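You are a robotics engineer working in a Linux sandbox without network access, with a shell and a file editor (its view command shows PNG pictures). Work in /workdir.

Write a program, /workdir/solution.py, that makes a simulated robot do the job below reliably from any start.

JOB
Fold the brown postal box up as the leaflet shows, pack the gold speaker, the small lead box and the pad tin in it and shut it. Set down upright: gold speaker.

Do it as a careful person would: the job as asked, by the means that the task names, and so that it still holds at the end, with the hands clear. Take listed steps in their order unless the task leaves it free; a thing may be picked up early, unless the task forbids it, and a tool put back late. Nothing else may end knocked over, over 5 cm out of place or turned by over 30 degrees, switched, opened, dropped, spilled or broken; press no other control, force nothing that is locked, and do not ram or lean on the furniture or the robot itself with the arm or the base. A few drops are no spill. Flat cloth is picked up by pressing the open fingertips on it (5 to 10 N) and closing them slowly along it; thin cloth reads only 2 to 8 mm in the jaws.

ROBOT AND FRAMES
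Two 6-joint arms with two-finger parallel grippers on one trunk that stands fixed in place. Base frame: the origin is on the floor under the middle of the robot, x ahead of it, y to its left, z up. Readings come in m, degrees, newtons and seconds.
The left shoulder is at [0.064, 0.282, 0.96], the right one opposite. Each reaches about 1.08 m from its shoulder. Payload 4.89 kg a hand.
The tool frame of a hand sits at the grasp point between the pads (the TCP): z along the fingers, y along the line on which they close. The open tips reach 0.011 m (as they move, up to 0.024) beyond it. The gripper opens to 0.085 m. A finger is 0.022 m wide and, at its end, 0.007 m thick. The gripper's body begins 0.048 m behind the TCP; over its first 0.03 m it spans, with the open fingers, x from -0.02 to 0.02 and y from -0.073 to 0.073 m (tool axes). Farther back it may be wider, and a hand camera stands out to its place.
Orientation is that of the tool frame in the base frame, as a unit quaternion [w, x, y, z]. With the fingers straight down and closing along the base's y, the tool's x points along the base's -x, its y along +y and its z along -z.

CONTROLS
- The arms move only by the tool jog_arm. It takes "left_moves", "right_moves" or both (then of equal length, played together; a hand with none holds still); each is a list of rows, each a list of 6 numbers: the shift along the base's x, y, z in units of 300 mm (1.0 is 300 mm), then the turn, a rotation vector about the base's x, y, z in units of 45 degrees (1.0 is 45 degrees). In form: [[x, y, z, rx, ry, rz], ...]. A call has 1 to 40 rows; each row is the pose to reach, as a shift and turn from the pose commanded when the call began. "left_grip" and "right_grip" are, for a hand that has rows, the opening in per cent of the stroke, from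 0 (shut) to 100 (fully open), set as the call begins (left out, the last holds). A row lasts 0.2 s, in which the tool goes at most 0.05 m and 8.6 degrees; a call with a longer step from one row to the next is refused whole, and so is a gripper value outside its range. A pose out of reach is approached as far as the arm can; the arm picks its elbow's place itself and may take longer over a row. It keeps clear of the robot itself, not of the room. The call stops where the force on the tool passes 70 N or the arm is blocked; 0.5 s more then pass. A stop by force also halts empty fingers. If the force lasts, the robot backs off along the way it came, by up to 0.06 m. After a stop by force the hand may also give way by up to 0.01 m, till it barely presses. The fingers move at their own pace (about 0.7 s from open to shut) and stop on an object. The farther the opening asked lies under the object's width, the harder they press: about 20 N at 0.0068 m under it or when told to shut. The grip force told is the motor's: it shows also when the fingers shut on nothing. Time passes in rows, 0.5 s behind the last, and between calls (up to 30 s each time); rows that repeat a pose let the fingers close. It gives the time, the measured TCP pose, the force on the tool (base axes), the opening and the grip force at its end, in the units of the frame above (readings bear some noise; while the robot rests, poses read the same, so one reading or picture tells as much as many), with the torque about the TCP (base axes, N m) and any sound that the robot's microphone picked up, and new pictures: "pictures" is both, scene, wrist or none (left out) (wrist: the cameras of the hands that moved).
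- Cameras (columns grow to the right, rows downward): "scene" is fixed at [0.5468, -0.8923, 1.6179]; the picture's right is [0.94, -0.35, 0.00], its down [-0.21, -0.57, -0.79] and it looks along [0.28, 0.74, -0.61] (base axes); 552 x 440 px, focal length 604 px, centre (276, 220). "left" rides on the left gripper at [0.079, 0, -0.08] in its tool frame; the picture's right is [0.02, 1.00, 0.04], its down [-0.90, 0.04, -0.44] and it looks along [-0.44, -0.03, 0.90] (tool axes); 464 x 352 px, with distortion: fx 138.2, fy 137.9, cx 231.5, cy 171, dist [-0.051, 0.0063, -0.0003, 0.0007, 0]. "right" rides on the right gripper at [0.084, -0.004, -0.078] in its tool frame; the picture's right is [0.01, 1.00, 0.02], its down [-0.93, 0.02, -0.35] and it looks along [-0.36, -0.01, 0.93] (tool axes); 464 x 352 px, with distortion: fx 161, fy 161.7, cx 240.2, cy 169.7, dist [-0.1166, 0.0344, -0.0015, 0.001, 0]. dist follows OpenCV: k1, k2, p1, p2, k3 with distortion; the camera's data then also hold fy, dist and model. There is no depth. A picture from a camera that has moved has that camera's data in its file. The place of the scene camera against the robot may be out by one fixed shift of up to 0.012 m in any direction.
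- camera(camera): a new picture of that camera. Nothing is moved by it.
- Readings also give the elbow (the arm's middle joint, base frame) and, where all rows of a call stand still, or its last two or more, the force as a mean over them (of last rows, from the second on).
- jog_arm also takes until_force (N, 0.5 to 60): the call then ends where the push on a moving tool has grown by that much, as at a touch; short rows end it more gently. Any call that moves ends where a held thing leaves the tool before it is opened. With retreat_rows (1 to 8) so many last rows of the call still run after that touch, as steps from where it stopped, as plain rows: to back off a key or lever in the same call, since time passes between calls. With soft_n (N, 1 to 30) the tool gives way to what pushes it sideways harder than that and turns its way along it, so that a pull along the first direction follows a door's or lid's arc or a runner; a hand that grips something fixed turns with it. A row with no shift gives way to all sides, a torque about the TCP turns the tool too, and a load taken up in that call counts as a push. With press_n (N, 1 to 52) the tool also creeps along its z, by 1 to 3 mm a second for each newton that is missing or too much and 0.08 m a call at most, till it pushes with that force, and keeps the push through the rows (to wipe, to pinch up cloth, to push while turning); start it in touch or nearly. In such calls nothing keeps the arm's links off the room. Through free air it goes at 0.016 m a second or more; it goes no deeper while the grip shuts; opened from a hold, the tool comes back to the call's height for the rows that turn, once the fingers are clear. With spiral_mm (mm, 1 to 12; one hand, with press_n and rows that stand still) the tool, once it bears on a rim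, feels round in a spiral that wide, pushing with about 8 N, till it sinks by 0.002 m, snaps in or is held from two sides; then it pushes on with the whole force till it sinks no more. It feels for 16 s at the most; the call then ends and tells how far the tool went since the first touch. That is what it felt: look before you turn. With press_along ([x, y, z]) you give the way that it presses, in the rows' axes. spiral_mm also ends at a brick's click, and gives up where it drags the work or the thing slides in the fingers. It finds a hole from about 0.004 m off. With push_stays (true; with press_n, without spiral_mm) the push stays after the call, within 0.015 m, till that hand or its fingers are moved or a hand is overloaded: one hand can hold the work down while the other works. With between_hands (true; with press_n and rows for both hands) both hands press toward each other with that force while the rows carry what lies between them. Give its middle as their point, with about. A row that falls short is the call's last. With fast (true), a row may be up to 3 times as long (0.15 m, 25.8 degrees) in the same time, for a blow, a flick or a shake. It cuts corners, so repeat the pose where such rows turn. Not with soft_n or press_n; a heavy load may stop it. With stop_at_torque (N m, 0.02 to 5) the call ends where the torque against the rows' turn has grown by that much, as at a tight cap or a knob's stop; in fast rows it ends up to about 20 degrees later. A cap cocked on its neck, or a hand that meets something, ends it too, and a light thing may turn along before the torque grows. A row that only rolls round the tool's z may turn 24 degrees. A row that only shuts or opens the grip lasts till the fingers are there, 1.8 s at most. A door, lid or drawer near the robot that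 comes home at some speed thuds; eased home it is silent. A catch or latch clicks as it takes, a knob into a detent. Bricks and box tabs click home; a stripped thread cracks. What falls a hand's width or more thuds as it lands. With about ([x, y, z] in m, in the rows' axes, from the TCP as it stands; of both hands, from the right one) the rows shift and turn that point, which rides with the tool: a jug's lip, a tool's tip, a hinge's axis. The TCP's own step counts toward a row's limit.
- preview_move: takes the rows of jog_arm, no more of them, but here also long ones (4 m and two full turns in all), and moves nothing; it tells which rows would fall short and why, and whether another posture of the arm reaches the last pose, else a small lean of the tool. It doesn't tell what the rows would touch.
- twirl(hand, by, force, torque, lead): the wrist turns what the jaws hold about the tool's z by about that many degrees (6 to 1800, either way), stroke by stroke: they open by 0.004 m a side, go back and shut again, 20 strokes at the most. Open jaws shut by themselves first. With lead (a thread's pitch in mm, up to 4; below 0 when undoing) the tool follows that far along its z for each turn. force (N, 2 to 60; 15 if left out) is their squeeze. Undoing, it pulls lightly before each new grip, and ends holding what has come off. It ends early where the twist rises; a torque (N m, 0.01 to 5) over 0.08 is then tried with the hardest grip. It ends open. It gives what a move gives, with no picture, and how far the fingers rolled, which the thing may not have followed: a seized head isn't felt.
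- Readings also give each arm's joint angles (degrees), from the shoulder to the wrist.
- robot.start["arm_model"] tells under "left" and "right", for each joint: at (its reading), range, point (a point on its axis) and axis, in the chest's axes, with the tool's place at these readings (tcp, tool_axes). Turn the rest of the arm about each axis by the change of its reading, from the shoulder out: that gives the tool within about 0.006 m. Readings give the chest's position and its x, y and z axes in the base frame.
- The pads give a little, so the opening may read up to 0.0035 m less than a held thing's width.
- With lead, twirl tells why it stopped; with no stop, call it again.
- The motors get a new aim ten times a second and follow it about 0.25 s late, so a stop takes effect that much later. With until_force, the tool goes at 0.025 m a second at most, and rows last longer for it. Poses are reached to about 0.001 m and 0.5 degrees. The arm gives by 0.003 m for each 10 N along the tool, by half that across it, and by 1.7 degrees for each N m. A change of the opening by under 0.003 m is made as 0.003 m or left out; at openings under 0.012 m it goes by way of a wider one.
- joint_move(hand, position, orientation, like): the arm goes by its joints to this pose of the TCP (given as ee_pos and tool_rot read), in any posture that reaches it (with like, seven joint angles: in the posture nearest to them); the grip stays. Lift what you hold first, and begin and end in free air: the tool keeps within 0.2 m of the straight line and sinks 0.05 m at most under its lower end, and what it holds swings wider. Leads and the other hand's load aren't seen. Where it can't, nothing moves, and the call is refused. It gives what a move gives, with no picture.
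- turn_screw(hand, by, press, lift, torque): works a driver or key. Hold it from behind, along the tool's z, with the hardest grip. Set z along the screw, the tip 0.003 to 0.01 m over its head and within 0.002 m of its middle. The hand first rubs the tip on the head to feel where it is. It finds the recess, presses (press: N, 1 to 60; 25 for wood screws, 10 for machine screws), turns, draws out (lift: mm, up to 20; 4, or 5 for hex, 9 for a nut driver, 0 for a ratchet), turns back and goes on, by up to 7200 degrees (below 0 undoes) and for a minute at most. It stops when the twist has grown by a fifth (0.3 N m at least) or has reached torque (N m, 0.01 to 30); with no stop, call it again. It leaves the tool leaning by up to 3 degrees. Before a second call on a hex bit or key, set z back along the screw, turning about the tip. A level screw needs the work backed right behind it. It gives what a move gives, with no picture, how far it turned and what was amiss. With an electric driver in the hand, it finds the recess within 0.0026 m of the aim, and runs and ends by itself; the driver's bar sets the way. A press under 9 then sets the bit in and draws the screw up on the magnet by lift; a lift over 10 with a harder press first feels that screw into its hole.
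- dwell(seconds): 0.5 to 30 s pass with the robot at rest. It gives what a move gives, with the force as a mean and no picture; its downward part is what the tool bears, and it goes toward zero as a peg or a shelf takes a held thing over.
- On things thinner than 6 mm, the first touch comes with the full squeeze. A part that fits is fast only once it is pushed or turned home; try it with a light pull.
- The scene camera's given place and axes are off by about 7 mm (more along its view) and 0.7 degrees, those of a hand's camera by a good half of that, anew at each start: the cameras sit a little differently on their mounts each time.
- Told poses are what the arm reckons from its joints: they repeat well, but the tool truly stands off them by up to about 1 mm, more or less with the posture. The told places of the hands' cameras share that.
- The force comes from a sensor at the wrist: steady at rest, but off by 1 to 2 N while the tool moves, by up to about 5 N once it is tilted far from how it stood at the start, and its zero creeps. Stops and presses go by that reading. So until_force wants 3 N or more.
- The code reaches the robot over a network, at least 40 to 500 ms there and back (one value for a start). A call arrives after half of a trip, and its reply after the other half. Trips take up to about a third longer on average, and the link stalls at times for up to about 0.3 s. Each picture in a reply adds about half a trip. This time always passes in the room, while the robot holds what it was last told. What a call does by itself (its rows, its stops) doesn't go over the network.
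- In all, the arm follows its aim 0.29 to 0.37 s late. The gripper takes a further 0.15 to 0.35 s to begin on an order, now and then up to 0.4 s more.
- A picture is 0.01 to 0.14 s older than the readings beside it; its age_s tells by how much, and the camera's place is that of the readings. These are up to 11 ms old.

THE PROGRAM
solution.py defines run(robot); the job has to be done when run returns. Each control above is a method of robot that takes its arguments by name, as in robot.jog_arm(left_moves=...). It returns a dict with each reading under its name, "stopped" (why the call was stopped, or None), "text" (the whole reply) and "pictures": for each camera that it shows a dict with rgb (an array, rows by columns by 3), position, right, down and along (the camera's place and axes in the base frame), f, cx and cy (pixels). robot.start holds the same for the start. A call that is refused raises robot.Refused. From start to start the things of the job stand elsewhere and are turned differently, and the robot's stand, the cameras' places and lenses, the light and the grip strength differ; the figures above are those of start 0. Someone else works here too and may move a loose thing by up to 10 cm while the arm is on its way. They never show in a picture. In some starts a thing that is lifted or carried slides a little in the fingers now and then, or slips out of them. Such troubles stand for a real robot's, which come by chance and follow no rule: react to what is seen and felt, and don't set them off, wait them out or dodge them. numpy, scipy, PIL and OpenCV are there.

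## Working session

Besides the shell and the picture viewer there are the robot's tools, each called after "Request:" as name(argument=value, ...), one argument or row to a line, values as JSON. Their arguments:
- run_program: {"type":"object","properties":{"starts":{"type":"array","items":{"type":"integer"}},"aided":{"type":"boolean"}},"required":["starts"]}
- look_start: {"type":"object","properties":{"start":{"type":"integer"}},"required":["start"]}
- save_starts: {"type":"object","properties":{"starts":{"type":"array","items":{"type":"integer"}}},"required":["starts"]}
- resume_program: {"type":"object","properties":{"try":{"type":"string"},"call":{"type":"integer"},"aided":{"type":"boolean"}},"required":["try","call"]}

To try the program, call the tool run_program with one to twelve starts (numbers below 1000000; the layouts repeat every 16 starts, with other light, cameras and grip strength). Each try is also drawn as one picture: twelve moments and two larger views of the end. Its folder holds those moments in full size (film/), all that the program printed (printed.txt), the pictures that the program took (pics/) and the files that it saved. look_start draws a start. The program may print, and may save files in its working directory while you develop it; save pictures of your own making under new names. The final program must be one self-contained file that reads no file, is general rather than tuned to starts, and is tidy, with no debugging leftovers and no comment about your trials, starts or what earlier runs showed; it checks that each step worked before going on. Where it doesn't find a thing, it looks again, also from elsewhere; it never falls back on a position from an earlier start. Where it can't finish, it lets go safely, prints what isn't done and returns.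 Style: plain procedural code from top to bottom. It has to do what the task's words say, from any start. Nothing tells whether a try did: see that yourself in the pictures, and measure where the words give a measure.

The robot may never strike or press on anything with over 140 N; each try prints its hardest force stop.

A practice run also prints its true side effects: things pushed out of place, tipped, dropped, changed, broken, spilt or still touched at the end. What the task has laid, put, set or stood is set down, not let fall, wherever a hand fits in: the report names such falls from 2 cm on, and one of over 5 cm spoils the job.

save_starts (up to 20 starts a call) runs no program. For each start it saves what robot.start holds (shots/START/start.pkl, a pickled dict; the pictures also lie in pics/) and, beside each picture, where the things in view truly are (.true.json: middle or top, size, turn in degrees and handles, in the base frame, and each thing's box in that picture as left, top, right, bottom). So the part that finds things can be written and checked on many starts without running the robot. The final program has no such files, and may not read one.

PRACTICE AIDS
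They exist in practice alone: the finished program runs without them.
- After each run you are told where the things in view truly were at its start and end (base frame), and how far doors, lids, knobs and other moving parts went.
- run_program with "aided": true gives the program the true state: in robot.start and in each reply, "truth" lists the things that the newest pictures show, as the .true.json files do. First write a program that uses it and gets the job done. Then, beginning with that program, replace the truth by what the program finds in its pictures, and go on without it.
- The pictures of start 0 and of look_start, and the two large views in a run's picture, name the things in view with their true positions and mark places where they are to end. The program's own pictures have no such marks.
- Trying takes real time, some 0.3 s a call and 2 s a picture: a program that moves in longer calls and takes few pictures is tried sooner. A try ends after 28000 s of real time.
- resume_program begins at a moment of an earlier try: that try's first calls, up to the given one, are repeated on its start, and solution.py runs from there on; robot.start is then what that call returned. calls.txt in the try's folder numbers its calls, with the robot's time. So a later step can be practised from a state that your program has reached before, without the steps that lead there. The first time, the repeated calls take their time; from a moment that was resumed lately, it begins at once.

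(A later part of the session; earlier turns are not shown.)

```bash
cd /workdir && sed -n 420,830p dev/final.py
```

```text
    inside, outside = colours[:, :-20], colours[:, 20:]
    rise = gaussian_filter1d(colours[..., 2], 2.5, order=1)[:, 10:-10]
    rise *= warmth(inside) - warmth(outside) > 0.08
    rise *= (outside[..., 2] > 1.15 * inside[..., 2]) & (inside[..., 0] > 0.25 * outside[..., 0])
    best = rise[:, 1:-1].argmax(1) + 1
    before, peak, after = (rise[np.arange(len(index)), best + k] for k in (-1, 0, 1))
    good = (np.minimum(before, after) > 0) & (peak >= np.maximum(before, after))
    offset = steps[best + 10] + (after - before) / (8 * (2 * peak - before - after) + 1e-9)
    return index[good], (pixels[index] + normal[index] * offset[:, None])[good], normal[index][good]


def fit_box(job, views, loose=(), height_doubt=0):
    """Fits the box's place and loose creases to the views; with a height_doubt, also its size and the camera mounts."""
    def misfit(change):
        values = start.copy()
        values[free] += change * spread[free]
        job.box = shift(*values[:3]) @ turn("z", values[3])
        set_size(job, *values[4:7])
        job.mount = {"left": values[7:13], "right": values[13:19]}
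        job.folds.update(zip(loose, values[19:]))
        points = np.vstack(borders(faces(job)))
        return np.concatenate([((project(job, view, points[index]) - seen) * normal).sum(1)
                               for view, (index, seen, normal) in zip(views, matches)])
    start = np.r_[job.box[:3, 3], heading(job.box), job.L, job.W, job.H, job.mount["left"], job.mount["right"],
                  [job.folds.get(name, 0) for name in loose]]
    size_and_mounts = (height_doubt > 0) * np.array([15, 15, 5] + [3, 3, 4, .4, .4, .4] * 2)
    spread = np.r_[15, 15, height_doubt, 5, size_and_mounts, [12] * len(loose)]
    free = spread > 0
    change = np.zeros(free.sum())
    for reach in 24, 12, 6, 4, 3:
        matches = [match_edges(job, view, reach) for view in views]
        errors = misfit(change)
        slopes = np.transpose([(misfit(change + step) - errors) / 0.01 for step in 0.01 * np.eye(len(change))])
        origin = errors - slopes @ change
        for tolerance in np.geomspace(reach / 3, 0.7, 5):
            weighted = slopes.T / (1 + (errors / tolerance) ** 2)
            change = np.linalg.solve(weighted @ slopes + np.eye(len(change)), -weighted @ origin)
            errors = origin + slopes @ change
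        errors = misfit(change)
    return np.sum(np.abs(errors) < 1)


def table_cells(height):
    """Points of a grid over the table; all maps of the table use these cells."""
    x, y = np.mgrid[0:1300:CELL, -600:900:CELL]
    return np.dstack([x, y, np.full(x.shape, height)])


def read_map(cells, points):
    return map_coordinates(cells, np.moveaxis((points - table_cells(0)[0, 0])[..., :2] / CELL, -1, 0), order=1)


def footprint(polygons):
    """The cells that polygons round the origin cover."""
    shape = np.zeros((241, 241), np.float32)
    for polygon in polygons:
        cv2.fillPoly(shape, [np.int32(16 * (polygon[:, 1::-1] / CELL + 120))], 1, shift=4)
    return shape


def overlap(cells, shape):
    """For each cell: the sum of the cells under the shape when its origin lies there."""
    return cv2.filter2D(np.float32(cells), -1, shape, borderType=cv2.BORDER_CONSTANT)


def search_box(job, views, turns, span):
    """Moves the model, by span at most, to where it best covers the card seen; tells whether it found such a place."""
    cells = table_cells(job.box[2, 3])
    evidence = [sample(view.card, project(job, view, cells)) for view in views]
    start, found = job.box, []
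    for angle in turns:
        job.box = start @ turn("z", angle)
        polygons = [p - start[:3, 3] for p in faces(job)]
        score = -9.0 * (np.linalg.norm(cells - start[:3, 3], axis=-1) > span)
        for view, seen in zip(views, evidence):
            eye = (view.pose - start)[:3, 3]
            shape = footprint([eye + (p - eye) * eye[2] / np.maximum(eye[2] - p[:, 2:], 50) for p in polygons])
            score += overlap(seen, 1.5 * shape - 0.5 * cv2.dilate(shape, np.ones((7, 7)))) / shape.sum() / len(views)
        best = np.unravel_index(score.argmax(), score.shape)
        found.append((score[best], shift(*cells[best] - start[:3, 3]) @ job.box))
    score, job.box = max(found + [(0.2, start)], key=lambda entry: entry[0])
    return job.box is not start


def locate(job, views):
    """Fits the box anew, where it was or where else it covers the card seen better, and tells how far it has moved."""
    before, found = job.box, []
    postures = [dict(job.folds, tipped=angle) for angle in (0, job.folds["back"])] if "tipped" in job.folds else [job.folds]
    for folds, elsewhere in product(postures, (False, True)):
        job.box, job.folds = before, dict(folds)
        if not elsewhere or search_box(job, views, range(-45, 46, 3), 150) and apart(before, job.box) > 10:
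            fit_box(job, views, list(folds))
            found.append((coverage(job, views) - 100 * elsewhere, job.box, job.folds))
    score, job.box, job.folds = max(found, key=lambda entry: entry[0])
    return apart(before, job.box) if score > 2000 else np.inf


def read_fold(job, view, name, expected):
    """The angle of a crease at which the modelled box best covers the card in the view."""
    scores = {}
    for angle in range(0, 130, 5):
        job.folds[name] = angle
        scores[angle] = coverage(job, [view]) - 2 * abs(angle - expected)
    job.folds[name] = max(scores, key=scores.get)
    return job.folds[name]


def map_table(job, views):
    """Finds how far each cell lies behind the table's front edge, and how far from other things."""
    cells = table_cells(job.box[2, 3])
    own = np.zeros(cells.shape[:2], np.float32)
    for polygon in faces(job):
        cv2.fillPoly(own, [np.int32((polygon - cells[0, 0])[:, 1::-1] / CELL + 0.5)], 1)
    near_own = cv2.dilate(own, np.ones((7, 7))) > 0
    plain, marked, step = (np.zeros(own.shape) for _ in range(3))
    for view in views:
        local = transform(np.linalg.inv(view.pose), cells)
        pixels = project(job, view, cells)
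        colours = sample(cv2.GaussianBlur(view.colours, (0, 0), 0.7), pixels)
        light = np.log(colours.mean(-1) + 0.1)
        hidden = (colours.max(-1) == 0) | ((local[..., 1] > 0) & (colours.max(-1) < 0.4) & (warmth(150 * colours) < 0.1))
        visible = (cv2.dilate(np.uint8(hidden), np.ones((11, 11))) == 0) & (local[..., 1] < 0.4 * local[..., 2])
        ahead, across = np.gradient(light)
        busy = ((np.hypot(ahead, across) > 0.035) | (warmth(150 * colours) > 0.1)) & ~near_own | (warmth(150 * colours) < -0.15)
        plain += visible & ~busy
        marked += visible & busy
        step += np.clip(ahead, -0.08, 0.08) * (visible & ~near_own & (cells[..., 0] > 175))
    lines = []
    for angle in np.arange(-15, 15.5, 0.5):
        depth = cells @ [cos(angle), sin(angle), 0]
        votes, bounds = np.histogram(depth, np.arange(100 + CELL / 2, job.box[:3, 3] @ [cos(angle), sin(angle), 0], CELL), weights=step)
        lines.append((votes.max(), angle, bounds[votes.argmax()] + CELL / 2))
    _, angle, edge = max(lines)
    job.depth = cells @ [cos(angle), sin(angle), 0] - edge
    taken = np.uint8((marked > 0) & (marked >= plain) & (job.depth > 25))
    _, labels, stats, _ = cv2.connectedComponentsWithStats(taken)
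    taken[stats[labels, cv2.CC_STAT_AREA] < 12] = 0
    taken = cv2.morphologyEx(taken, cv2.MORPH_CLOSE, cv2.getStructuringElement(cv2.MORPH_ELLIPSE, (15, 15)))
    job.clearance = CELL * cv2.distanceTransform(1 - taken, cv2.DIST_L2, 5)


def top_patterns(name, colours, x, y):
    """Pairs of a colour's share in each cell and the weights with which it belongs on the top of an item."""
    red, green, blue = np.moveaxis(colours, -1, 0)
    tint = warmth(150 * colours)

    def weights(outside, surround):
        inside = np.clip(0.5 - outside / 3, 0, 1)
        around = np.clip(3 - outside / 3, 0, 1) - inside
        return inside / inside.sum() - surround * around / around.sum()
    if name == "gold speaker":
        gold = np.clip((red - blue - 0.15) / 0.25, 0, 1) * (tint > 0.38) * (green > 0.56 * red)
        return [(gold, weights(np.hypot(x, y) - 24, 0.6))]
    if name == "pad tin":
        label = (green > 1.08 * red) & (green > 1.12 * blue) & (green > 0.35)
        return [(label, weights(np.hypot(x, y) - 18.5, 0.8))]
    orange = (green < 0.8 * red) & (red - green > 0.9 * (green - blue)) & (red > 0.5)
    white = np.clip((colours.min(-1) - 0.4) / 0.6, 0, 1)
    return [(orange, weights(np.maximum(abs(x) - 18, abs(y + 14.5) - 8.5), 0.7)),
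            (white, weights(np.maximum(abs(x) - 18, abs(y - 8.5) - 14.5), 0.3))]


def spot_item(job, view, name, near, span):
    """Pose of the foot of an item that stands within span of a place, or None if the view doesn't show it."""
    cell = span / 70
    x, y = np.mgrid[-70:71, -70:71] * cell
    cells = np.dstack([x + near[0], y + near[1], np.full(x.shape, job.box[2, 3] + 4 + ITEMS[name].height)])
    colours = sample(view.colours, project(job, view, cells))
    x, y = np.mgrid[-int(40 / cell):int(40 / cell) + 1, -int(40 / cell):int(40 / cell) + 1] * cell
    found = []
    for angle in [0] if ITEMS[name].round else range(0, 360, 3):
        patterns = top_patterns(name, colours, x * cos(angle) + y * sin(angle), y * cos(angle) - x * sin(angle))
        score = np.prod([overlap(share, weights).clip(0) for share, weights in patterns], axis=0) ** (1 / len(patterns))
        best = np.unravel_index(score.argmax(), score.shape)
        found.append((score[best], shift(*cells[best][:2], job.box[2, 3] + 4) @ turn("z", angle)))
    score, pose = max(found, key=lambda entry: entry[0])
    return pose if score > 0.42 else None


# Finding the flat box and laying it ready

def calibrate(job):
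    """Feels the height of the flat box, and measures it and the cameras' mounts from several sides."""
    before = job.box
    move_hands(job, {"left": [above_box(job, "left", 0, 260, 200, 90)], "right": [above_box(job, "right", 0, -30, 180, 270)]},
               OPEN, rest=1)
    views = [photograph(job, hand) for hand in HANDS]
    move_hands(job, {"left": [above_box(job, "left", 0, 60, 230, 90)], "right": [above_box(job, "right", -60, -200, 200)]}, rest=1)
    views += [photograph(job, hand) for hand in HANDS]
    for y, height, camera in (100, 230, 180), (40, 150, 270), (0, 170, 180):
        move(job, "left", [above_box(job, "left", 0, y, height, camera)], rest=1)
        views.append(photograph(job, "left"))
    if locate(job, views[-1:]) > 20:
        return False
    move(job, "left", [up(shift(*job.box[:3, 3]) @ fingers(0, 180), 15)], 0, rest=3)
    touched = press(job, "left", DOWN, 8, 12, 28)
    job.box = up(job.box, measured(job, "left")[2, 3] - tip_length(0) - CARD - job.box[2, 3])
    move(job, "left", [up(job.aim["left"], 40), above_box(job, "left", 0, 120, 170)])
    return touched and fit_box(job, views, height_doubt=0.5) > 400 and apart(before, job.box) < 15


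def find_blank(job):
    """Looks over the table from several places till the flat box is seen, and measures it."""
    for x in 580, 700, 460:
        job.white, job.brown = {}, dict.fromkeys(HANDS, 0.07)
        move_hands(job, {hand: [lookout(hand, [*job.aim[hand][:2, 3], 1100]), lookout(hand, [x, y, 1100], 270)]
                         for hand, y in zip(HANDS, (480, -140))}, OPEN, rest=1)
        views = [photograph(job, hand) for hand in HANDS]
        move_hands(job, {"left": [lookout("left", [x, 170, 1100], 270)], "right": [lookout("right", [450, -250, 1100])]}, rest=1)
        views.append(photograph(job, "left"))
        job.box, job.mount = shift(x, 170, 750), dict.fromkeys(HANDS, np.zeros(6))
        set_size(job, 200, 130, 61)
        if search_box(job, views, range(0, 360, 5), 700) and fit_box(job, views, height_doubt=20) > 200:
            for view in views[1:]:
                tones = warmth(150 * view.colours)[silhouette(job, view, faces(job)) * view.card > 0]
                job.brown[view.hand] = min(0.12, 0.75 * np.median(tones)) if len(tones) > 500 else 0.12
            map_table(job, views)
            if calibrate(job):
                return True
    return False


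def crowding(job, pivot, angle, margin, extra):
    """For each cell: how much the box would crowd other things, the robot or the table's edge with its pivot there."""
    polygons = [transform(turn("z", angle) @ np.linalg.inv(pivot), polygon) for polygon in faces(job) + extra]
    nearest = table_cells(0)[..., 0] + np.vstack(polygons)[:, 0].min()
    return (overlap(np.clip(1 - job.clearance / margin, 0, 1) ** 2, footprint(polygons)) * margin
            + np.maximum(0, 200 - nearest) ** 2 + np.maximum(0, job.L / 2 + 6 - job.depth) ** 2)


def awkwardness(job, pivot):
    """For each cell: how bad a place to work at it is for the pivot of the box."""
    x, y, _ = np.moveaxis(table_cells(0) - (np.linalg.inv(job.box) @ pivot)[:3, 3], -1, 0)
    hand = transform(job.box, [[a, b - job.W / 2 - 2 * job.H, 0] for a, b in ((-15, 0), (15, 0), (15, -50), (-15, -50))])
    too_near = np.maximum(0, 380 + job.L / 2 + job.H - x)
    too_far = np.maximum(0, np.hypot(x + 20 - SHOULDERS["right"][0], y - job.W / 2 - SHOULDERS["right"][1]) - 915)
    return crowding(job, pivot, 0, 50, [hand]) + np.hypot(x - 555, y - 140) + too_near ** 2 / 2 + 2 * too_far ** 2


def plan_drag(job, pivot):
    """Poses by which the pivot of the flat box gets to a good place to work at, with the lid to the left."""
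    cells = table_cells(job.box[2, 3])
    angles = [heading(pivot)] * 8 + list(np.linspace(heading(pivot), 0, 2 + int(abs(heading(pivot)) / 5))) + [0] * 8
    strides = np.sum(np.mgrid[-3:4, -3:4] ** 2, axis=0) ** 0.7
    totals = [100 * np.linalg.norm(cells - pivot[:3, 3], axis=-1) ** 2]
    for angle in angles:
        totals.append(grey_erosion(totals[-1], structure=-strides) + crowding(job, pivot, angle, 25, []) / 10)
    i, j = np.unravel_index(np.argmin(totals.pop() + 3 * awkwardness(job, pivot)), job.depth.shape)
    path = []
    for angle, total in zip(angles[::-1], totals[::-1]):
        path.insert(0, shift(*cells[i, j]) @ turn("z", angle))
        di, dj = np.unravel_index(np.argmin(total[i - 3:i + 4, j - 3:j + 4] + strides), strides.shape)
        i, j = i + di - 3, j + dj - 3
    return [pivot] + [pose for before, pose in zip([pivot] + path, path) if apart(before, pose) > 0]


def sliding_tip(job, hand, x, y, motions):
    """Pose of the open hand with one pad on the table against the card's edge, as upright as the motions allow."""
    outward = np.sign(x)
    for lean in sorted(range(-20, 21, 5), key=abs):
        frame = job.box @ shift(x, y, 11 * abs(sin(lean)) - 1) @ turn("x", lean) @ turn("y", 4 * outward)
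        tip = min((frame @ shift(-42.5 * outward, 0, 0) @ fingers(85, camera) for camera in (90, 270)),
                  key=lambda pose: max(abs(wrist_roll(hand, moved)) for moved in motions @ pose))
        if all(spare_reach(hand, moved) > 5 and body_room(hand, moved) > 10 for moved in motions @ tip):
            break
    return tip, abs(lean)


def drag(job, path):
    """Sets a finger of each hand into a notch of the flat box and slides it between them along the path."""
    motions = [pose @ np.linalg.inv(path[0]) for pose in path]
    options = []
    for side in -1, 1:
        notches = [(side * (job.L / 2 + 82 - job.H), job.W / 2 + 70, side * 22, 9),
                   (-side * (job.L / 2 + 1), -job.W / 2 - 0.31 * job.L - 9.5, -side * 10, -10)]
        for order in notches, notches[::-1]:
            tips, outward, score = {}, {}, 0
            for hand, (x, y, dx, dy) in zip(HANDS, order):
                tips[hand], lean = sliding_tip(job, hand, x, y, motions)
                outward[hand] = shift(*job.box[:3, :2] @ [dx, dy])
                track = (motions @ job.box @ shift(x, y, 0))[:, :3, 3]
                overhang = np.maximum(0, 22 - read_map(job.depth, track))
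                score += np.sign(SHOULDERS[hand][1]) * track[:, 1] - 10 * overhang - 10 * lean
            options.append((score.min(), tips, outward))
    _, tips, outward = max(options, key=lambda option: option[0])
    move_hands(job, {hand: [up(outward[hand] @ tips[hand], z) for z in (120, 80)] for hand in HANDS}, OPEN, rest=2)
    if locate(job, [photograph(job, hand) for hand in HANDS]) < 8:
        move_hands(job, {hand: [up(outward[hand] @ tips[hand], z) for z in (12, 6, 3, 1.5, 0)] for hand in HANDS}, speed=80, rest=1)
        move_hands(job, {hand: motions @ tips[hand] for hand in HANDS}, speed=70, rest=1)
        move_hands(job, {hand: [up(motions[-1] @ outward[hand] @ tips[hand], 8)] for hand in HANDS}, speed=60)
        job.box = motions[-1] @ job.box


def lay_ready(job):
    """Brings the flat box to where both hands can work on it."""
    for _ in range(6):
        path = plan_drag(job, job.box @ shift(0, 55, 0))
        askew = abs(heading(job.box))
        if askew < 3 and apart(path[0], path[-1]) < 15:
            return True
        drag(job, [pose for pose in path if abs(heading(pose)) >= askew * (1 - 1 / (1 + askew // 90))])
        if locate(job, stand_back(job)) == np.inf:
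            break
    return False


# Folding

def hold_down(job, hand, y, lean, raised=0):
    """Presses the box to the table with shut fingers that lean out of the other hand's way."""
    side = 1 if hand == "right" else -1
    pose = job.box @ shift(0, y, CARD) @ turn("x", side * lean) @ shift(0, side * 5, 0) @ fingers(0, 180)
    if distance(measured(job, hand), pose) < 12 and force(job, hand)[2] > 15:
        return True
    radius = y - job.W / 2
    arc = [shift(*job.box[:3, 1] * radius * (cos(a) - 1)) @ up(pose, 6 + radius * sin(a))
           for a in np.linspace(raised, 0, 1 + raised // 6)]
    travel(job, hand, arc[0], 0, height=180 if raised else 110)
    move(job, hand, arc, speed=50, rest=1)
    free = force(job, hand)
    pressed = press(job, hand, DOWN, 30, 17, 32)
    move(job, hand, [shift(*(force(job, hand) - free)[:2] / 2.2, 0) @ job.aim[hand]])
    return pressed


def lift_edge(job, hand, frame, camera, width, angle, flat=True, shrink=0):
    """Feels for a panel's edge with one pad of the open hand, along the table if the panel lies flat, and swings it up."""
    def pose(point):
        return frame @ shift(*point) @ turn("y", 5) @ shift(-42.5, 0, 0) @ fingers(85, camera)
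    if flat:
        for bearing in 2.5, 4, 6:
            travel(job, hand, pose([width + 10, 0, 6]), 85, rest=2)
            level, free = pose([0, 0, 0]), force(job, hand)
            if press(job, hand, DOWN, 4, 8.5, 11):
                level = up(job.aim[hand], ((force(job, hand) - free)[2] - bearing) / 2.5)
            move(job, hand, [pose([width + 9, 0, (level - pose([0, 0, 0]))[2, 3]])], speed=30, rest=1)
            if press(job, hand, -frame[:3, 0], 7, 11, 22):
                break
        else:
            return False
    else:
        move(job, hand, [pose([width + 12, 0, 20]), pose([width + 8, 0, 2])], speed=60, rest=1)
        press(job, hand, -frame[:3, 0], 3.5, 11, 18)
    radius = width + (job.aim[hand] - pose([width, 0, 0]))[:3, 3] @ frame[:3, 0]
    move(job, hand, [pose(polar(radius - shrink * min(1, a / 25), a)) for a in np.linspace(4, angle, 11)], speed=60, rest=2)
    move(job, hand, [pose(polar(width + 14, a)) for a in np.linspace(angle, 35, 3)], speed=100)
    return True


def push_over(job, frame, camera, width, angle, lean=10, tilt=0, begin=12, rest=4):
    """Pushes a lifted panel on to this angle with the shut left fingers, and lets it spring back gently."""
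    def pose(a, clear=0):
        point = polar(width, a) + polar(CARD / 2, a - 90) - polar(14, max(a, 90 - lean)) + [clear, 0, CARD / 2]
        point[2] = max(point[2], 12 * sin(lean) + 3 * cos(a)) + 11 * abs(sin(tilt))
        poses = [frame @ shift(*point) @ turn("y", b) @ turn("x", tilt) @ shift(6.5, 0, 0) @ fingers(0, camera)
                 for b in range(lean, -3, -1)]
        return next((p for p in poses if body_room("left", p) > 0), poses[-1])
    start = pose(begin, 3 + 25 * sin(lean))
    travel(job, "left", start @ shift(0, 0, -45), 0, rest=2)
    move(job, "left", [start] + [pose(angle + 20 - a) for a in np.geomspace(angle + 17 - begin, 20, 22)], speed=100, rest=rest)
    move(job, "left", [pose(a) for a in np.linspace(angle, min(60, angle / 2.5), 7)[1:]])


def fold_panel(job, name, frame, camera, width, angle, lean=10, tilt=0):
    """Overbends a panel to this angle, and looks whether it stays up when let go."""
    expected = 0.55 * angle - 10
    x, y, _ = (np.linalg.inv(job.box) @ frame)[:3, 3]
    for _ in range(3):
        if name in job.creased:
            break
        if job.folds.get(name, 0) < 30:
            lift_edge(job, "left", frame, camera, width, 55)
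        job.folds[name] = expected
        push_over(job, frame, camera, width, angle, lean, tilt, rest=9 if angle > 150 else 3)
        if read_fold(job, look_down(job, "left", x / 2, y - 10, 160, 90), name, expected) > expected - 20:
            job.creased.add(name)
    return name in job.creased


def raise_sides(job):
    """Folds both side walls up."""
    if not (hold_down(job, "right", 20 - job.W / 2, 32) and locate(job, [photograph(job, "left")]) < 12):
        return False
    for side in -1, 1:
        job.folds["ear", side, 1] = job.folds["ear", side, -1] = -30
        if not fold_panel(job, ("side", side), side_frame(job, side), 90 * side, job.H, 166):
            return False
    return True


def fold_ear(job, side, end):
    """Takes an ear loosely between the fingers and overbends it inward; tells whether it was still between them."""
    hinge = job.box @ shift(side * job.L / 2, end * (job.W / 2 - 3.5), 0) @ turn("y", side * 6) @ shift(0, 0, job.H - 23)

    def pose(angle, gap, lead=11):
        return (hinge @ turn("z", end * (90 + side * angle)) @ shift(job.H - 17, 0, 0)
                @ fingers(gap, 90 - 90 * side + end * side * lead * abs(cos(angle))))
    travel(job, "left", pose(-20, 56, 0), 56)
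    move(job, "left", [pose(-15, 8)], 8, speed=20, rest=2)
    move(job, "left", [pose(a, 8) for a in np.linspace(-15, 157, 26)], rest=2)
    move(job, "left", [pose(a, 8, 0) for a in np.linspace(150, 85, 10)])
    move(job, "left", [pose(85, 3, 0)], 0, rest=4)
    caught = opening(job, "left") > 1.5
    move(job, "left", [pose(82, 8, 0)], 18, rest=3)
    return caught


def turn_ears_in(job):
    """Turns the back ears in, then the front ears, and sets the side walls upright again."""
    for end, y, lean in (1, 20 - job.W / 2, 32), (-1, 12 - job.W / 2 - 2 * job.H, 25):
        sides = [side for side in (end, -end) if job.folds["ear", side, end] < 45]
```

```bash
cd /workdir && sed -n 830,1230p dev/final.py
```

```text
        sides = [side for side in (end, -end) if job.folds["ear", side, end] < 45]
        if (sides or end < 0) and not hold_down(job, "right", y, lean):
            return False
        if end < 0 and locate(job, [look_down(job, "left", 0, 60, 160, 180)]) > 12:
            return False
        for side in sides:
            if not (fold_ear(job, side, end) or fold_ear(job, side, end)):
                return False
            job.folds["ear", side, end] = 81
    for side in 1, -1:
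        push_over(job, side_frame(job, side), 90 * side, job.H, 95, begin=55)
        job.folds["side", side] = 85
    job.sounds = ""
    return True


def roll_front(job, x=20):
    """Raises the front wall and rolls the inner wall over the ears; tells whether both end pinched together."""
    H = job.H
    frame = crease_frame(job, x, -job.W / 2, -90)
    if not lift_edge(job, "right", frame @ shift(H + 3, 0, 0), 90, H + 3, 47, shrink=1):
        return False
    lift_edge(job, "right", frame, 90, 2 * H + 6, 70, flat=False, shrink=5)

    def pose(wall, bend, lean, reach, gap):
        point = front_point(job, wall, bend, H) - polar(H - reach, max(wall + bend, 90 - lean))
        back = np.interp(wall + bend + lean, [150, 190], [6.5, 0])
        return frame @ shift(*point) @ turn("y", lean) @ shift(gap / 2 + back, 0, 0) @ fingers(gap, 90)
    start = shift(*6 * frame[:3, 0]) @ pose(13, 0, 3, H - 16, 0)
    move(job, "right", [up(start, 90)], 0, rest=4)
    keys = np.array([(14, 0, 3), (55, 0, 25), (84, 15, 30), (91, 40, 35), (88, 68, 38), (76, 90, 40)])
    keys = np.vstack([np.linspace(a, b, 5)[:-1] for a, b in zip(keys, keys[1:])] + [keys[-1:]])
    move(job, "right", [start] + [pose(*key, 42, 0) for key in keys[1:5]], speed=70)
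    move(job, "right", [pose(*keys[4], 42, 58)], 58, speed=40, rest=1)
    move(job, "right", [pose(*key, 42, 58) for key in keys[5:]], speed=70)
    for wall, bend, lean, reach in (81, 100, 32, 37), (85, 114, 22, 33), (88, 132, 10, 32), (90, 150, 2, 34), (90, 167, 0, 39):
        if np.linalg.norm(force(job, "right")) > 45:
            return False
        if force(job, "right")[2] > 15:
            move(job, "right", [job.aim["right"]], opening(job, "right") + 6, rest=2)
        gap = (CARD / 2 + 42 * cos(wall) - front_point(job, wall, bend, reach)[0]) / cos(lean)
        move(job, "right", [pose(wall, bend, lean, reach, gap)], gap, speed=50)
    pinch = pose(90, 180, 0, 40, 10)
    for _ in range(8):
        move(job, "right", [pinch], 0, speed=30, rest=5)
        if opening(job, "right") < 11:
            return opening(job, "right") > 7.5
        pinch, gap = pose(90, 180, 0, H - 12, 10), min(45, opening(job, "right") + 15)
        move(job, "right", [job.aim["right"]], gap, rest=2)
        move(job, "right", [shift(*(5 - gap / 2) * frame[:3, 0]) @ pinch], speed=30, rest=1)
    return False


def seat_tabs(job):
    """Presses the rolled wall's tabs into their slots: first with the wall pinched, to line them up, then with it loose."""
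    pose = front_rim(job, 22 - job.L / 2) @ shift(0, 1, 0) @ turn("z", -35) @ turn("y", -32) @ shift(5, 0, 0) @ fingers(0, 90)
    pinch = up(wall_grip(job), min(0, (measured(job, "right") - wall_grip(job))[2, 3]))
    travel(job, "left", up(pose, 12), 0)
    for _ in range(3):
        move(job, "right", [pinch], 0, rest=4)
        press(job, "left", DOWN, 50, 20, 42)
        move(job, "right", [pinch], 14, rest=4)
        move(job, "left", [up(job.aim["left"], (force(job, "left")[2] - 60) / 3)], speed=30, rest=3)
        move(job, "left", [up(pose, 12)], speed=60, rest=1)
        if "click" in job.sounds:
            return True
    return False


def lock_front(job):
    """Rolls the front wall over the ears and presses it home till its tabs click."""
    if "click" not in job.sounds:
        if not hold_down(job, "left", job.W / 2 - 15, 38):
            return False
        if locate(job, [look_down(job, "right", 0, -110, 150, 0)]) > 12:
            return False
        rolled = roll_front(job)
        if not (rolled and seat_tabs(job)):
            return False
    job.folds.update(front=90, top=90, inner=90)
    return True


def take_front(job):
    """Lowers the front wall if the box is tipped, and leaves the open right fingers astride it."""
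    path = []
    for tipped in np.linspace(job.folds.get("tipped", 30) + 16, 0, 11):
        back, _, height = polar(job.W - 8, 180 - tipped) + polar(job.H + CARD, 90 - tipped)
        path.append(job.box @ shift(20, job.W / 2 + back, height) @ turn("x", min(tipped, 12)) @ shift(0, -42.5, -18) @ fingers(85, 0))
    travel(job, "right", path[0], 85, height=180)
    move(job, "right", path, speed=70)
    for gap in 55, 30, 10:
        move(job, "right", [front_rim(job, 20) @ shift(0, 5 - gap / 2, -30) @ fingers(gap, 0)], gap, speed=30, rest=1)
    move(job, "right", [wall_grip(job)], speed=30)
    move(job, "right", [wall_grip(job)], 0, rest=4)
    caught = 7 < opening(job, "right") < 12
    move(job, "right", [wall_grip(job)], 40, rest=4)
    return caught


def draw_near(job):
    """Holds the box by its front wall and slides it to the right, as far as the right hand needs that to reach the lid."""
    move(job, "right", [wall_grip(job)], 0, rest=4)
    ahead = [[x, -job.W / 2 - y, 0] for x, y in ((-job.L / 2, 10), (20, 62), (job.L / 2, 10))]
    while (spare_reach("right", job.box @ shift(0, job.W / 2 + job.H + 20, 0) @ turn("x", 25) @ fingers(0, 180)) < 35
           and read_map(job.clearance, transform(job.box, ahead)).min() > 20):
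        job.box = shift(0, -5, 0) @ job.box
    move(job, "right", [wall_grip(job), up(wall_grip(job), -4)], speed=100)


def raise_back(job):
    """Pinches the lid's flap and swings lid and back wall up, pulled taut so that only the back crease bends."""
    frame = crease_frame(job, -55, job.W / 2, 90)
    span = job.H + job.lid
    if job.folds.get("flap", 0) < 8 and not lift_edge(job, "left", frame @ shift(span, 0, 0), 90, job.flap, 60, shrink=1):
        return False
    job.folds["flap"] = 16

    def pose(radius, angle, lean=45, gap=3):
        crease = frame @ shift(*polar(radius, angle)) @ shift(0, 0, CARD / 2)
        return crease @ turn("y", lean) @ shift(0, 0, job.flap - 22) @ fingers(gap, 90)
    move(job, "left", [up(pose(span + 45, 0, gap=40), 50)], 40)
    move(job, "left", [pose(span + 45, 0, gap=40), pose(span, 0, gap=40)], speed=70)
    move(job, "left", [pose(span, 0)], 0, rest=6)
    if opening(job, "left") < 1.5:
        return False
    press(job, "left", frame[:3, 0], 5, 4, 14)
    radius = span + (job.aim["left"] - pose(span, 0))[:3, 3] @ frame[:3, 0]
    move(job, "left", [pose(radius, a, np.interp(a, [35, 97], [45, 10])) for a in np.linspace(0, 97, 20)], speed=100, rest=2)
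    back = [pose(radius, a, np.interp(a, [35, 97], [0, 10])) for a in np.linspace(97, 40, 12)]
    move(job, "left", back + [pose(span, 36, 0), pose(span, 36, 25)], speed=100)
    move(job, "left", [job.aim["left"]], 85, rest=4)
    move(job, "left", [job.aim["left"] @ shift(0, 0, -50), shift(*150 * frame[:3, 0]) @ up(job.aim["left"], 40)])
    return True


def crease_back(job):
    """Folds the back wall up while the right hand holds the box."""
    if distance(job.aim["right"], wall_grip(job)) > 25 and not take_front(job):
        return False
    draw_near(job)
    return raise_back(job) and read_fold(job, look_down(job, "left", 30, 350, 170, 180), "back", 30) > 12


def fold_lid_edges(job):
    """Holds the lid flat on the table and folds its wings and its flap up."""
    travel(job, "left", above_box(job, "left", 30, 350, 170))
    move(job, "right", [job.aim["right"]], 40, rest=4)
    job.folds.update(back=30, tipped=30, lid=0)
    if not (hold_down(job, "right", job.W / 2 + job.H + 20, 25, raised=60) and locate(job, [photograph(job, "left")]) < 12):
        return False
    for side in -1, 1:
        frame = crease_frame(job, side * (job.L / 2 - 5), job.W / 2 + job.H + 0.67 * job.lid, 90 - 90 * side)
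        if not fold_panel(job, ("wing", side), frame, 90 * side, job.flap, 177, 6, -14 * side):
            return False
    return fold_panel(job, "flap", crease_frame(job, -45, job.W / 2 + job.H + job.lid, 90), 90, job.flap, 103, 30)


def stand_box(job):
    """Lowers the box, which tips while its lid is held down, back onto its floor."""
    travel(job, "left", above_box(job, "left", 0, 290, 260), 85)
    for _ in range(3):
        travel(job, "right", above_box(job, "right", 60, -30, 190), 85, height=180, rest=1)
        if locate(job, [photograph(job, hand) for hand in HANDS]) == np.inf:
            break
        if job.folds["tipped"] < 12:
            del job.folds["tipped"]
            return True
        take_front(job)
    return False


# Packing

def find_items(job, name):
    """Looks over the table for an item; gives its foot and those of the items seen with it or packed before."""
    edge = -read_map(job.depth, np.zeros((1, 3)))[0]
    for x, y in [(edge + depth, y) for depth in (220, 360, 100) for y in (-150, -330, 30, 200)]:
        travel(job, "right", lookout("right", [x + 30, min(y, job.box[1, 3]), job.box[2, 3] + 190]), 85, rest=1)
        view = photograph(job, "right")
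        feet = {other: spot_item(job, view, other, [x, y], 230) for other in ITEMS if other not in job.packed} | job.packed
        if feet[name] is not None:
            return {other: foot for other, foot in feet.items() if foot is not None}
    return {}


def choose_grip(job, name, item, feet):
    """The grip on an item that is within reach and keeps the hand off the box and the others: foot, hold, width and lean."""
    rims = [transform(feet[other], [[26 * cos(a), 26 * sin(a), ITEMS[other].height] for a in range(0, 360, 20)])
            for other in feet if other != name]
    obstacles = np.vstack([rim + depth * DOWN for rim in rims + borders(faces(job)) for depth in (0, 20, 40)])
    options = []
    for angle, askew, lean in product(range(0, 360, 90), range(-40, 50, 10) if item.round else (-10, 0, 10), (0, 8, 16, 24)):
        foot, width = feet[name] @ turn("z", angle + askew), item.widths[angle % 180 == 0]
        hold = shift(0, 0, item.hold + 8 + 9 * sin(lean)) @ turn("y", -lean) @ shift(0, 0, -8) @ fingers(width, 0)
        room, roll = hand_room(foot @ hold, width + 22, obstacles), abs(wrist_roll("right", foot @ hold))
        score = (min(20, room) + 3 * min(4, room) + 3 * min(15, spare_reach("right", up(foot @ hold, 70))) - 0.2 * lean
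                 - 0.3 * width - 0.02 * roll - 10 * max(0, roll - 164) - 3 * abs(askew) * (not item.round))
        options.append((score, foot, hold, width, lean))
    return max(options, key=lambda option: option[0])[1:]


def take(job, item, pose, width):
    """Lowers the right hand round an item and shuts it, gently if the item is frail; tells whether it holds it."""
    travel(job, "right", up(pose, 65 - item.hold), width + 22, height=60, rest=1)
    move(job, "right", [pose], until_force=8)
    if distance(job.aim["right"], pose) > 8:
        return False
    for gap in np.arange(width + 1, width - 9, -3.1) if item.frail else [0]:
        move(job, "right", [job.aim["right"]], gap, rest=5)
        if job.reply["right_grip_force"] > 12:
            break
    if job.reply["right_grip_force"] > 8 and abs(opening(job, "right") - width) < 8:
        job.picked_at = job.aim["right"]
        return True
    move(job, "right", [job.aim["right"]], width + 22, rest=4)
    return False


def pick(job, name, feet):
    """Takes hold of an item; gives the hand's pose against the item's foot and the hand's lean, or None."""
    for x, y in (-40, 0), (-5, 0), (-30, 45), (-30, -45):
        foot, hold, width, lean = choose_grip(job, name, ITEMS[name], feet)
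        travel(job, "right", within_reach("right", foot @ shift(x, y, 70) @ hold), 85, rest=1)
        seen = spot_item(job, photograph(job, "right"), name, foot[:3, 3], 70)
        if seen is not None:
            feet[name] = seen
            if distance(seen, foot) < 15:
                break
    else:
        return None
    foot, hold, width, lean = choose_grip(job, name, ITEMS[name], feet)
    return (np.linalg.inv(foot) @ job.aim["right"], lean) if take(job, ITEMS[name], foot @ hold, width) else None


def set_down(job, pose):
    """Lowers the item in the right hand till it bears, and lets go of it unless it meets something far above the pose."""
    if opening(job, "right") > 15 and move(job, "right", [up(pose, 8)], until_force=6):
        press(job, "right", DOWN, 3.5, 7, 18)
    if opening(job, "right") < 15 or measured(job, "right")[2, 3] > pose[2, 3] + 22:
        return False
    job.picked_at = None
    move(job, "right", [up(job.aim["right"], 1)], opening(job, "right") + 8, rest=4)
    move(job, "right", [up(pose, job.H + 15)], speed=100)
    return True


def place(job, name, hold, lean):
    """Carries the item in the right hand to its place in the box, sets it down and looks whether it stands there."""
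    x, y = {"gold speaker": (job.L / 2 - 44, -3), "small lead box": (44 - job.L / 2, 0), "pad tin": (0, job.W / 2 - 42)}[name]
    slot = shift(x, y, CARD) @ turn("z", 0 if lean and x >= 0 else 180) @ hold
    for _ in range(3):
        travel(job, "right", up(job.box @ slot, job.H + 20), height=job.H + 25 + ITEMS[name].hold, rest=1)
        if locate(job, [photograph(job, hand) for hand in HANDS]) < 5:
            break
    if not set_down(job, job.box @ slot):
        return False
    target = transform(job.box, [x, y, 0])
    for aside in (-40, 0), (-5, 0), (-30, 30):
        move(job, "right", [within_reach("right", up(job.box @ slot, job.H + 40) @ shift(*aside, 0))], 85, rest=2)
        foot = spot_item(job, photograph(job, "right"), name, target, 70)
        if foot is not None and np.linalg.norm(foot[:2, 3] - target[:2]) < 12:
            job.packed[name] = foot
            return True
    return False


def free_spot(job):
    """A place on the table beside the box, with room for a hand that leans toward the robot, which its x points to."""
    cells, beside = table_cells(job.box[2, 3]), transform(job.box, [0, -job.W / 2 - 90, 0])
    cost = overlap(np.maximum(0, 45 - job.clearance), footprint([np.array([[0, 0], [-120, 0]])])) + 10 * np.maximum(0, 35 - job.clearance)
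    cost += np.linalg.norm(cells - beside, axis=-1) + 9999 * ((job.depth < 50) | (cells[..., 1] > beside[1]))
    return shift(*cells[np.unravel_index(cost.argmin(), cost.shape)]) @ turn("z", 180)


def quarter_turn(job, item, spot, size):
    """Takes the item on the spot from aslant and rolls the hand over, which turns the item's near end up."""
    def pose(height, lean, camera):
        return spot @ shift(0, 0, height / 2 + 1) @ turn("y", lean) @ shift(0, 0, -4) @ fingers(size[1], camera)
    if not take(job, item, pose(size[2], 46, 180), size[1]):
        return False
    travel(job, "right", up(pose(size[0], 41, 0), 25))
    return set_down(job, pose(size[0], 41, 0))


def look_round(job, near):
    """Views of a place from three sides."""
    views = []
    for camera in 85, 205, 325:
        travel(job, "right", lookout("right", near + [25 * cos(camera), 25 * sin(camera), 90], camera), 85, rest=1)
        views.append(photograph(job, "right"))
    return views


def pack(job, name):
    """Finds an item, picks it up and sets it into the box."""
    travel(job, "left", above_box(job, "left", 0, 290, 260))
    feet = find_items(job, name)
    grip = feet and pick(job, name, feet)
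    return bool(grip) and place(job, name, *grip)


# Shutting

def hold_rim(job):
    """Holds the box down by the outer edge of its front wall."""
    pose = front_rim(job, -55) @ shift(0, -4.8, 0) @ turn("x", 33) @ shift(0, 1, 0) @ fingers(0, 270)
    travel(job, "right", up(pose, 10), 0, rest=2)
    return press(job, "right", DOWN, 18, 16, 28)


def lid_pusher(job, angle, reach):
    """Pose of the shut left fingers against the outside of the lid, this far from its crease."""
    lean = min(50, 175 - angle)
    point = lid_point(job, angle, job.lid) + polar(CARD / 2, angle - 90) - polar(job.lid - reach, max(angle, 50))
    return crease_frame(job, 0, job.W / 2, 90) @ shift(*point) @ turn("y", lean) @ shift(11, 0, 0) @ fingers(0, 0)


def flap_pusher(job, angle, flap):
    """Pose of the shut right fingers against the outside of the flap."""
    point = lid_point(job, angle, job.lid) + polar(job.flap - 16, angle + flap) + polar(CARD / 2, angle + flap - 90)
    return crease_frame(job, 0, job.W / 2, 90) @ shift(*point) @ turn("y", -10) @ shift(-11, 0, 0) @ fingers(0, 180)


def shut_lid(job, bent=110, lever=42):
    """Swings the lid over, pushing near its crease so that the back wall rises first, and tucks the flap in."""
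    start = lid_pusher(job, 20, job.lid - 22)
    travel(job, "left", shift(*70 * job.box[:3, 1]) @ start, 0, height=200)
    path = [lid_pusher(job, a, np.interp(a, [49, 61, 90, 148], [job.lid - 22, 30, 30, lever])) for a in range(25, 149, 3)]
    move(job, "left", [start] + path, speed=100)
    start = flap_pusher(job, 143, 35)
    off_rim = [job.aim["right"] @ shift(0, 0, -20), job.aim["right"] @ shift(25, 0, -30)]
    move(job, "right", off_rim + [shift(*-25 * job.box[:3, 1]) @ start, start], speed=60)
    move(job, "right", [flap_pusher(job, 143, f) for f in np.linspace(40, bent, 10)], speed=60, rest=1)
    give = {hand: shift(*(job.aim[hand] - measured(job, hand))[:3, 3]) for hand in HANDS}
    angles = np.linspace(143, 162, 8)
    move_hands(job, {"left": [give["left"] @ lid_pusher(job, a + 3, lever) for a in angles],
                     "right": [give["right"] @ flap_pusher(job, a, bent) for a in angles]}, speed=60, rest=1)
    move(job, "right", [shift(*-15 * job.box[:3, 1]) @ job.aim["right"], job.aim["right"] @ shift(40, 0, -50)], speed=60)
    move(job, "left", [lid_pusher(job, a, lever) for a in np.linspace(169, 184, 7)], speed=40, rest=10)
    move(job, "left", [up(job.aim["left"], 30)], speed=30)


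def close_box(job):
    """Shuts the lid, and looks whether it stays shut with the hands clear."""
    if not (hold_rim(job) and locate(job, [look_down(job, "left", 0, 290, 260, 180), photograph(job, "right")]) < 8):
        return False
    shut_lid(job)
    job.folds.update(back=88, lid=92, flap=88)
    views = stand_back(job)
    fit_box(job, views)
    if read_fold(job, views[0], "lid", 92) > 84 and read_fold(job, views[0], "back", 88) > 70:
        return True
    job.folds.update(back=45, lid=45, flap=55)
    return False


# The job

def let_go(job):
    """Puts back an item that is still in the hand, frees the fingers and finds the box again."""
    if job.picked_at is not None and opening(job, "right") > 15 and job.reply["right_grip_force"] > 2:
        travel(job, "right", up(job.picked_at, 40), height=120)
        set_down(job, job.picked_at)
    job.picked_at = None
    move_hands(job, {hand: [measured(job, hand)] for hand in HANDS},
               {hand: opening(job, hand) + 15 for hand in HANDS if opening(job, hand) > 1.5}, speed=40, rest=4)
    move_hands(job, {hand: [within_reach(hand, job.aim[hand] @ shift(0, 0, -80))] for hand in HANDS}, speed=100)
    locate(job, stand_back(job))


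def attempt(job, action, *details):
    """Runs an action, and counts a move that is stopped or refused as its failure."""
    try:
        return action(job, *details)
    except (RuntimeError, job.robot.Refused) as trouble:
        print("A move was cut short:", trouble)
        return False


def run(robot):
    job = SimpleNamespace(robot=robot, reply=robot.start, sounds="", folds={}, creased=set(), picked_at=None,
                          packed={}, box=shift(580, 170, 750), mount=dict.fromkeys(HANDS, np.zeros(6)))
    job.aim = {hand: measured(job, hand) for hand in HANDS}
    set_size(job, 200, 130, 61)
    steps = [("find the flat box", find_blank), ("lay it ready", lay_ready), ("raise the sides", raise_sides),
             ("turn the ears in", turn_ears_in), ("roll and lock the front wall", lock_front),
             ("raise the back wall", crease_back), ("fold the lid's wings and flap", fold_lid_edges),
             ("stand the box on its floor", stand_box), *(("pack the " + name, pack, name) for name in ITEMS),
             ("shut the lid", close_box)]
    for number, (_, *step) in enumerate(steps):
        for _ in range(4):
            if attempt(job, *step):
                break
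            attempt(job, let_go)
        else:
            print("Not done:", ", ".join(name for name, *_ in steps[number:]))
            return
```

```bash
cd /workdir && cat tmp/d.py; echo ------; cat dev/v.py; echo ------; cat dev/x5.py; echo -----; cat dev/x2.py; echo -----; cat dev/b.py; ls dev runs | tail -80
```

```text
exec(open('/workdir/dev/v.py').read())
ims=[]
for f in sorted(glob.glob('runs/067*/data.pkl')):
    data,j=pickle.load(open(f,'rb')); job=SimpleNamespace(**j)
    for d in data:
        t=d['truth'][d['name']]
        if t['tilt']<5: continue
        for h,p in d['close'][:2]:
            v=make_view(job,h,p); c=1000*np.array(t['centre']); x,y=np.mgrid[-100:100,-100:100]*.6
            im=np.uint8(sample(v.image,project(job,v,np.dstack([x+c[0],y+c[1],0*x+c[2]])))[...,::-1]).copy(); cv2.putText(im,f[14:17]+' %d'%t['tilt'],(3,14),0,.45,(0,0,255)); ims.append(im)
grid(ims,6)
------
import sys,pickle,json,time; sys.path.insert(0,'/workdir/dev')
import vis
exec(''.join(open(f'/workdir/dev/{n}.py').read() for n in ('final',)))
HALF=0.5
_H = [61, 63, 59.5, 58.5, 64.5, 63.5, 59.5, 62.5, 60, 58.5, 59, 58, 59.5, 61, 59, 63.5]
np.set_printoptions(precision=2,suppress=True,linewidth=200)
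def tjob(i):
    b=vis.truth(i)['box']; job=SimpleNamespace(L=b['size'][0]*1000,W=b['size'][1]*1000,H=_H[i%16],mount={h:np.zeros(6) for h in HANDS},folds={}); set_size(job,job.L,job.W,job.H)
    job.box=shift(b['centre'][0]*1000,b['centre'][1]*1000,(b['centre'][2]*1000-1.5+sum(b['foot_top_z'])*1000-3)/3)@turn('z',b['yaw']); return job
def start_views(i):
    p=pickle.load(open(f'/workdir/shots/{i}/start.pkl','rb'))['pictures']; return {h:make_view(h,p[h]) for h in p}
def overlay(job,view,z=2,m=None):
    im=cv2.resize(np.uint8(view.image[:,:,::-1]),None,fx=z,fy=z,interpolation=cv2.INTER_CUBIC)
    for b in borders(faces(job)[1::2]):
        p=project(job,view,b); p=p[p[:,0]!=-999]
        if len(p): cv2.polylines(im,[np.int32(((p+.5)*z-.5)*16)],True,(0,0,255),1,cv2.LINE_AA,4)
    if m is not None:
        for p in m[1]: cv2.circle(im,tuple(np.int32((p+.5)*z)),1,(0,255,0),-1)
    return im
def grid(ims,cols):
    while len(ims)%cols: ims.append(ims[0]*0)
    cv2.imwrite('/workdir/tmp/a.png',np.vstack([np.hstack(ims[k:k+cols]) for k in range(0,len(ims),cols)]))
import glob,os
def run_views(d):
    out=[]; J=SimpleNamespace(white={})
    for p in sorted(glob.glob(f'/workdir/runs/{d}/pics/*.png')):
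        n,h=os.path.basename(p)[:-4].split('_')
        if int(n) and h!='scene': v=make_view(J,h,vis.load(p[:-4])); v.n=int(n); v.path=p[:-4]; out.append(v)
    return out
def balanced(v): return v.colours
def state(d,k):
    _,n,s=pickle.load(open(f'/workdir/runs/{d}/state{k}.pkl','rb')); return SimpleNamespace(**s)
def view_at(job,d,call):
    run=f'/workdir/runs/{d}'
    cams=[int(l.split()[0]) for l in open(run+'/calls.txt') if l.strip().endswith('camera')]; P=[p for p in sorted(glob.glob(run+'/pics/*.png')) if '/000_' not in p]
    cams=cams[len(cams)-len(P):]; k=min(range(len(cams)),key=lambda k:abs(cams[k]-call)); f=P[k]
    return make_view(job,f[:-4].split('_')[-1],vis.load(f[:-4]))
def photo_calls(d,step,again=None):
    out=[];k=-1;n=-1
    for l in open(f'/workdir/runs/{d}/log.txt'):
        if l.startswith('=='): k=int(l.split()[1]); n+=k==step
        elif k==step and again in (None,n) and (' photograph ' in l or ' peek ' in l): out.append(int(l.split()[0]))
    return out
------
s=open('/workdir/dev/final.py').read()
s=s[:s.index('    steps = [("find the flat box"')]+'''
    import pickle
    T = {}; data = []; cam = robot.camera
    def log(*a): open("log.txt", "a").write(" ".join(map(str, a)) + "\\n")
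    class R:
        Refused = robot.Refused
        def jog_arm(s, **k):
            r = robot.jog_arm(**k)
            if r["stopped"] or "reach" in r["text"] or "heard" in r["text"]: log("  ", r["time_s"], r["right_wrist_force"], [l[:130] for l in re.findall(".*(?:stopped|reach|heard).*", r["text"])])
            return r
        def camera(s, **k):
            r = cam(**k); T.update({x["name"]: x for x in r["truth"]}); s.last = r["pictures"][k["camera"]]; s.all.append((k["camera"], s.last)); return r
    job.robot = R(); job.robot.all = []
    find_blank(job); lay_ready(job)
    for k, name in enumerate(ITEMS):
        try:
            travel(job, "left", above_box(job, "left", 0, 290, 260))
            feet = find_items(job, name); grip = feet and pick(job, name, feet)
            if not grip: log("no pick", name); continue
            spot = free_spot(job); item = ITEMS[name]; w = opening(job, "right")
            size = [*sorted(item.widths, key=lambda v: -abs(v - w)), item.height]; log(name, spot[:3, 3].round(), (spot - job.box)[:2, 3].round(), size)
            travel(job, "right", up(spot @ grip[0], 25)); set_down(job, spot @ grip[0])
            for n in range(4):
                ok = quarter_turn(job, item, spot, size); size = size[::-1]
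                look_round(job, spot[:3, 3] + [6, -8, 20]); t = T[name]
                log(n, ok, t["tilt"], t["yaw"], (1000 * np.array(t["centre"]) - spot[:3, 3]).round())
                data.append(dict(name=name, close=job.robot.all[-3:], truth=dict(T), near=spot[:3, 3] + [6, -8, 20]))
                if not ok: break
            feet = find_items(job, name); grip = feet and pick(job, name, feet); log("placed", bool(grip) and place(job, name, *grip))
        except (RuntimeError, robot.Refused) as e:
            log(e); let_go(job)
    pickle.dump((data, {a: b for a, b in vars(job).items() if a not in ("robot", "reply")}), open("data.pkl", "wb"))
'''
open('/workdir/solution.py','w').write(s)
-----
import subprocess,sys
subprocess.run(f'python3 dev/b.py 99 {sys.argv[1]} 8',shell=True)
s=open('solution.py').read()
s=s.replace("    if not set_down(job, job.box @ slot):\n",f"""    if name not in _DROPPED:
        _DROPPED.add(name); move(job, 'right', [shift({sys.argv[2]}) @ job.aim['right']]); move(job, 'right', [job.aim['right']], opening(job, 'right') + 5, rest=4); raise RuntimeError('staged')
    if not set_down(job, job.box @ slot):\n""")+"_DROPPED = set()\n"
open('solution.py','w').write(s)
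-----
"""b.py [stop] [run step] : dev build;  b.py f : final build"""
import sys,pickle,base64,glob,py_compile
a=sys.argv[1:]; s=open('/workdir/dev/final.py').read(); st=None
if a==['f']: open('/workdir/solution.py','w').write(s); py_compile.compile('/workdir/solution.py',doraise=True); sys.exit()
k='    for number, (_, *step) in enumerate(steps):'; assert k in s
s=s.replace(k,'    steps = dev_steps(job, steps)\n'+k)
k='    return job.box is not start'; assert k in s
s=s.replace(k,'    job.score = score\n'+k)+open('/workdir/dev/aid.py').read()
if len(a)>1:
    raw=open(f'/workdir/runs/{a[1]}/state{a[2]}.pkl','rb').read(); k,n,d=pickle.loads(raw); print('resume',a[1],'call',n)
    import numpy as np,zlib
    st=base64.b64encode(zlib.compress(pickle.dumps((k,n,{**d,'depth':np.int16(d['depth']),'clearance':np.int16(d['clearance'])}))))
s=s.replace('pickle.loads(base64.b64decode(_STATE))',"pickle.loads(__import__('zlib').decompress(base64.b64decode(_STATE)))")
open('/workdir/solution.py','w').write(s+f'_STOP = {a[0] if a else 99}\n_STATE = {st}\n'); py_compile.compile('/workdir/solution.py',doraise=True)
051_start82
051_start84
051_start86
051_start87
051_start88
051_start90
051_start91
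051_start93
051_start94
051_start95
052_start91
053_start57
054_start101
054_start103
054_start104
054_start105
054_start107
054_start108
054_start109
054_start111
054_start96
054_start99
055_start107
056_start107
057_start107
058_start107
059_start107
060_start112
060_start113
060_start114
060_start115
060_start116
060_start117
060_start118
060_start119
060_start120
060_start121
060_start122
060_start123
061_start121
062_start113
063_start124
063_start125
063_start126
063_start127
063_start128
063_start129
063_start130
063_start132
063_start136
063_start137
063_start140
063_start142
064_start116
065_start116
066_start143
066_start144
066_start145
066_start147
066_start148
066_start149
066_start150
066_start151
066_start152
066_start153
066_start155
066_start157
067_start111
067_start122
067_start126
067_start129
067_start149
067_start153
067_start84
067_start90
068_start153
069_start120
069_start126
069_start149
069_start153
```

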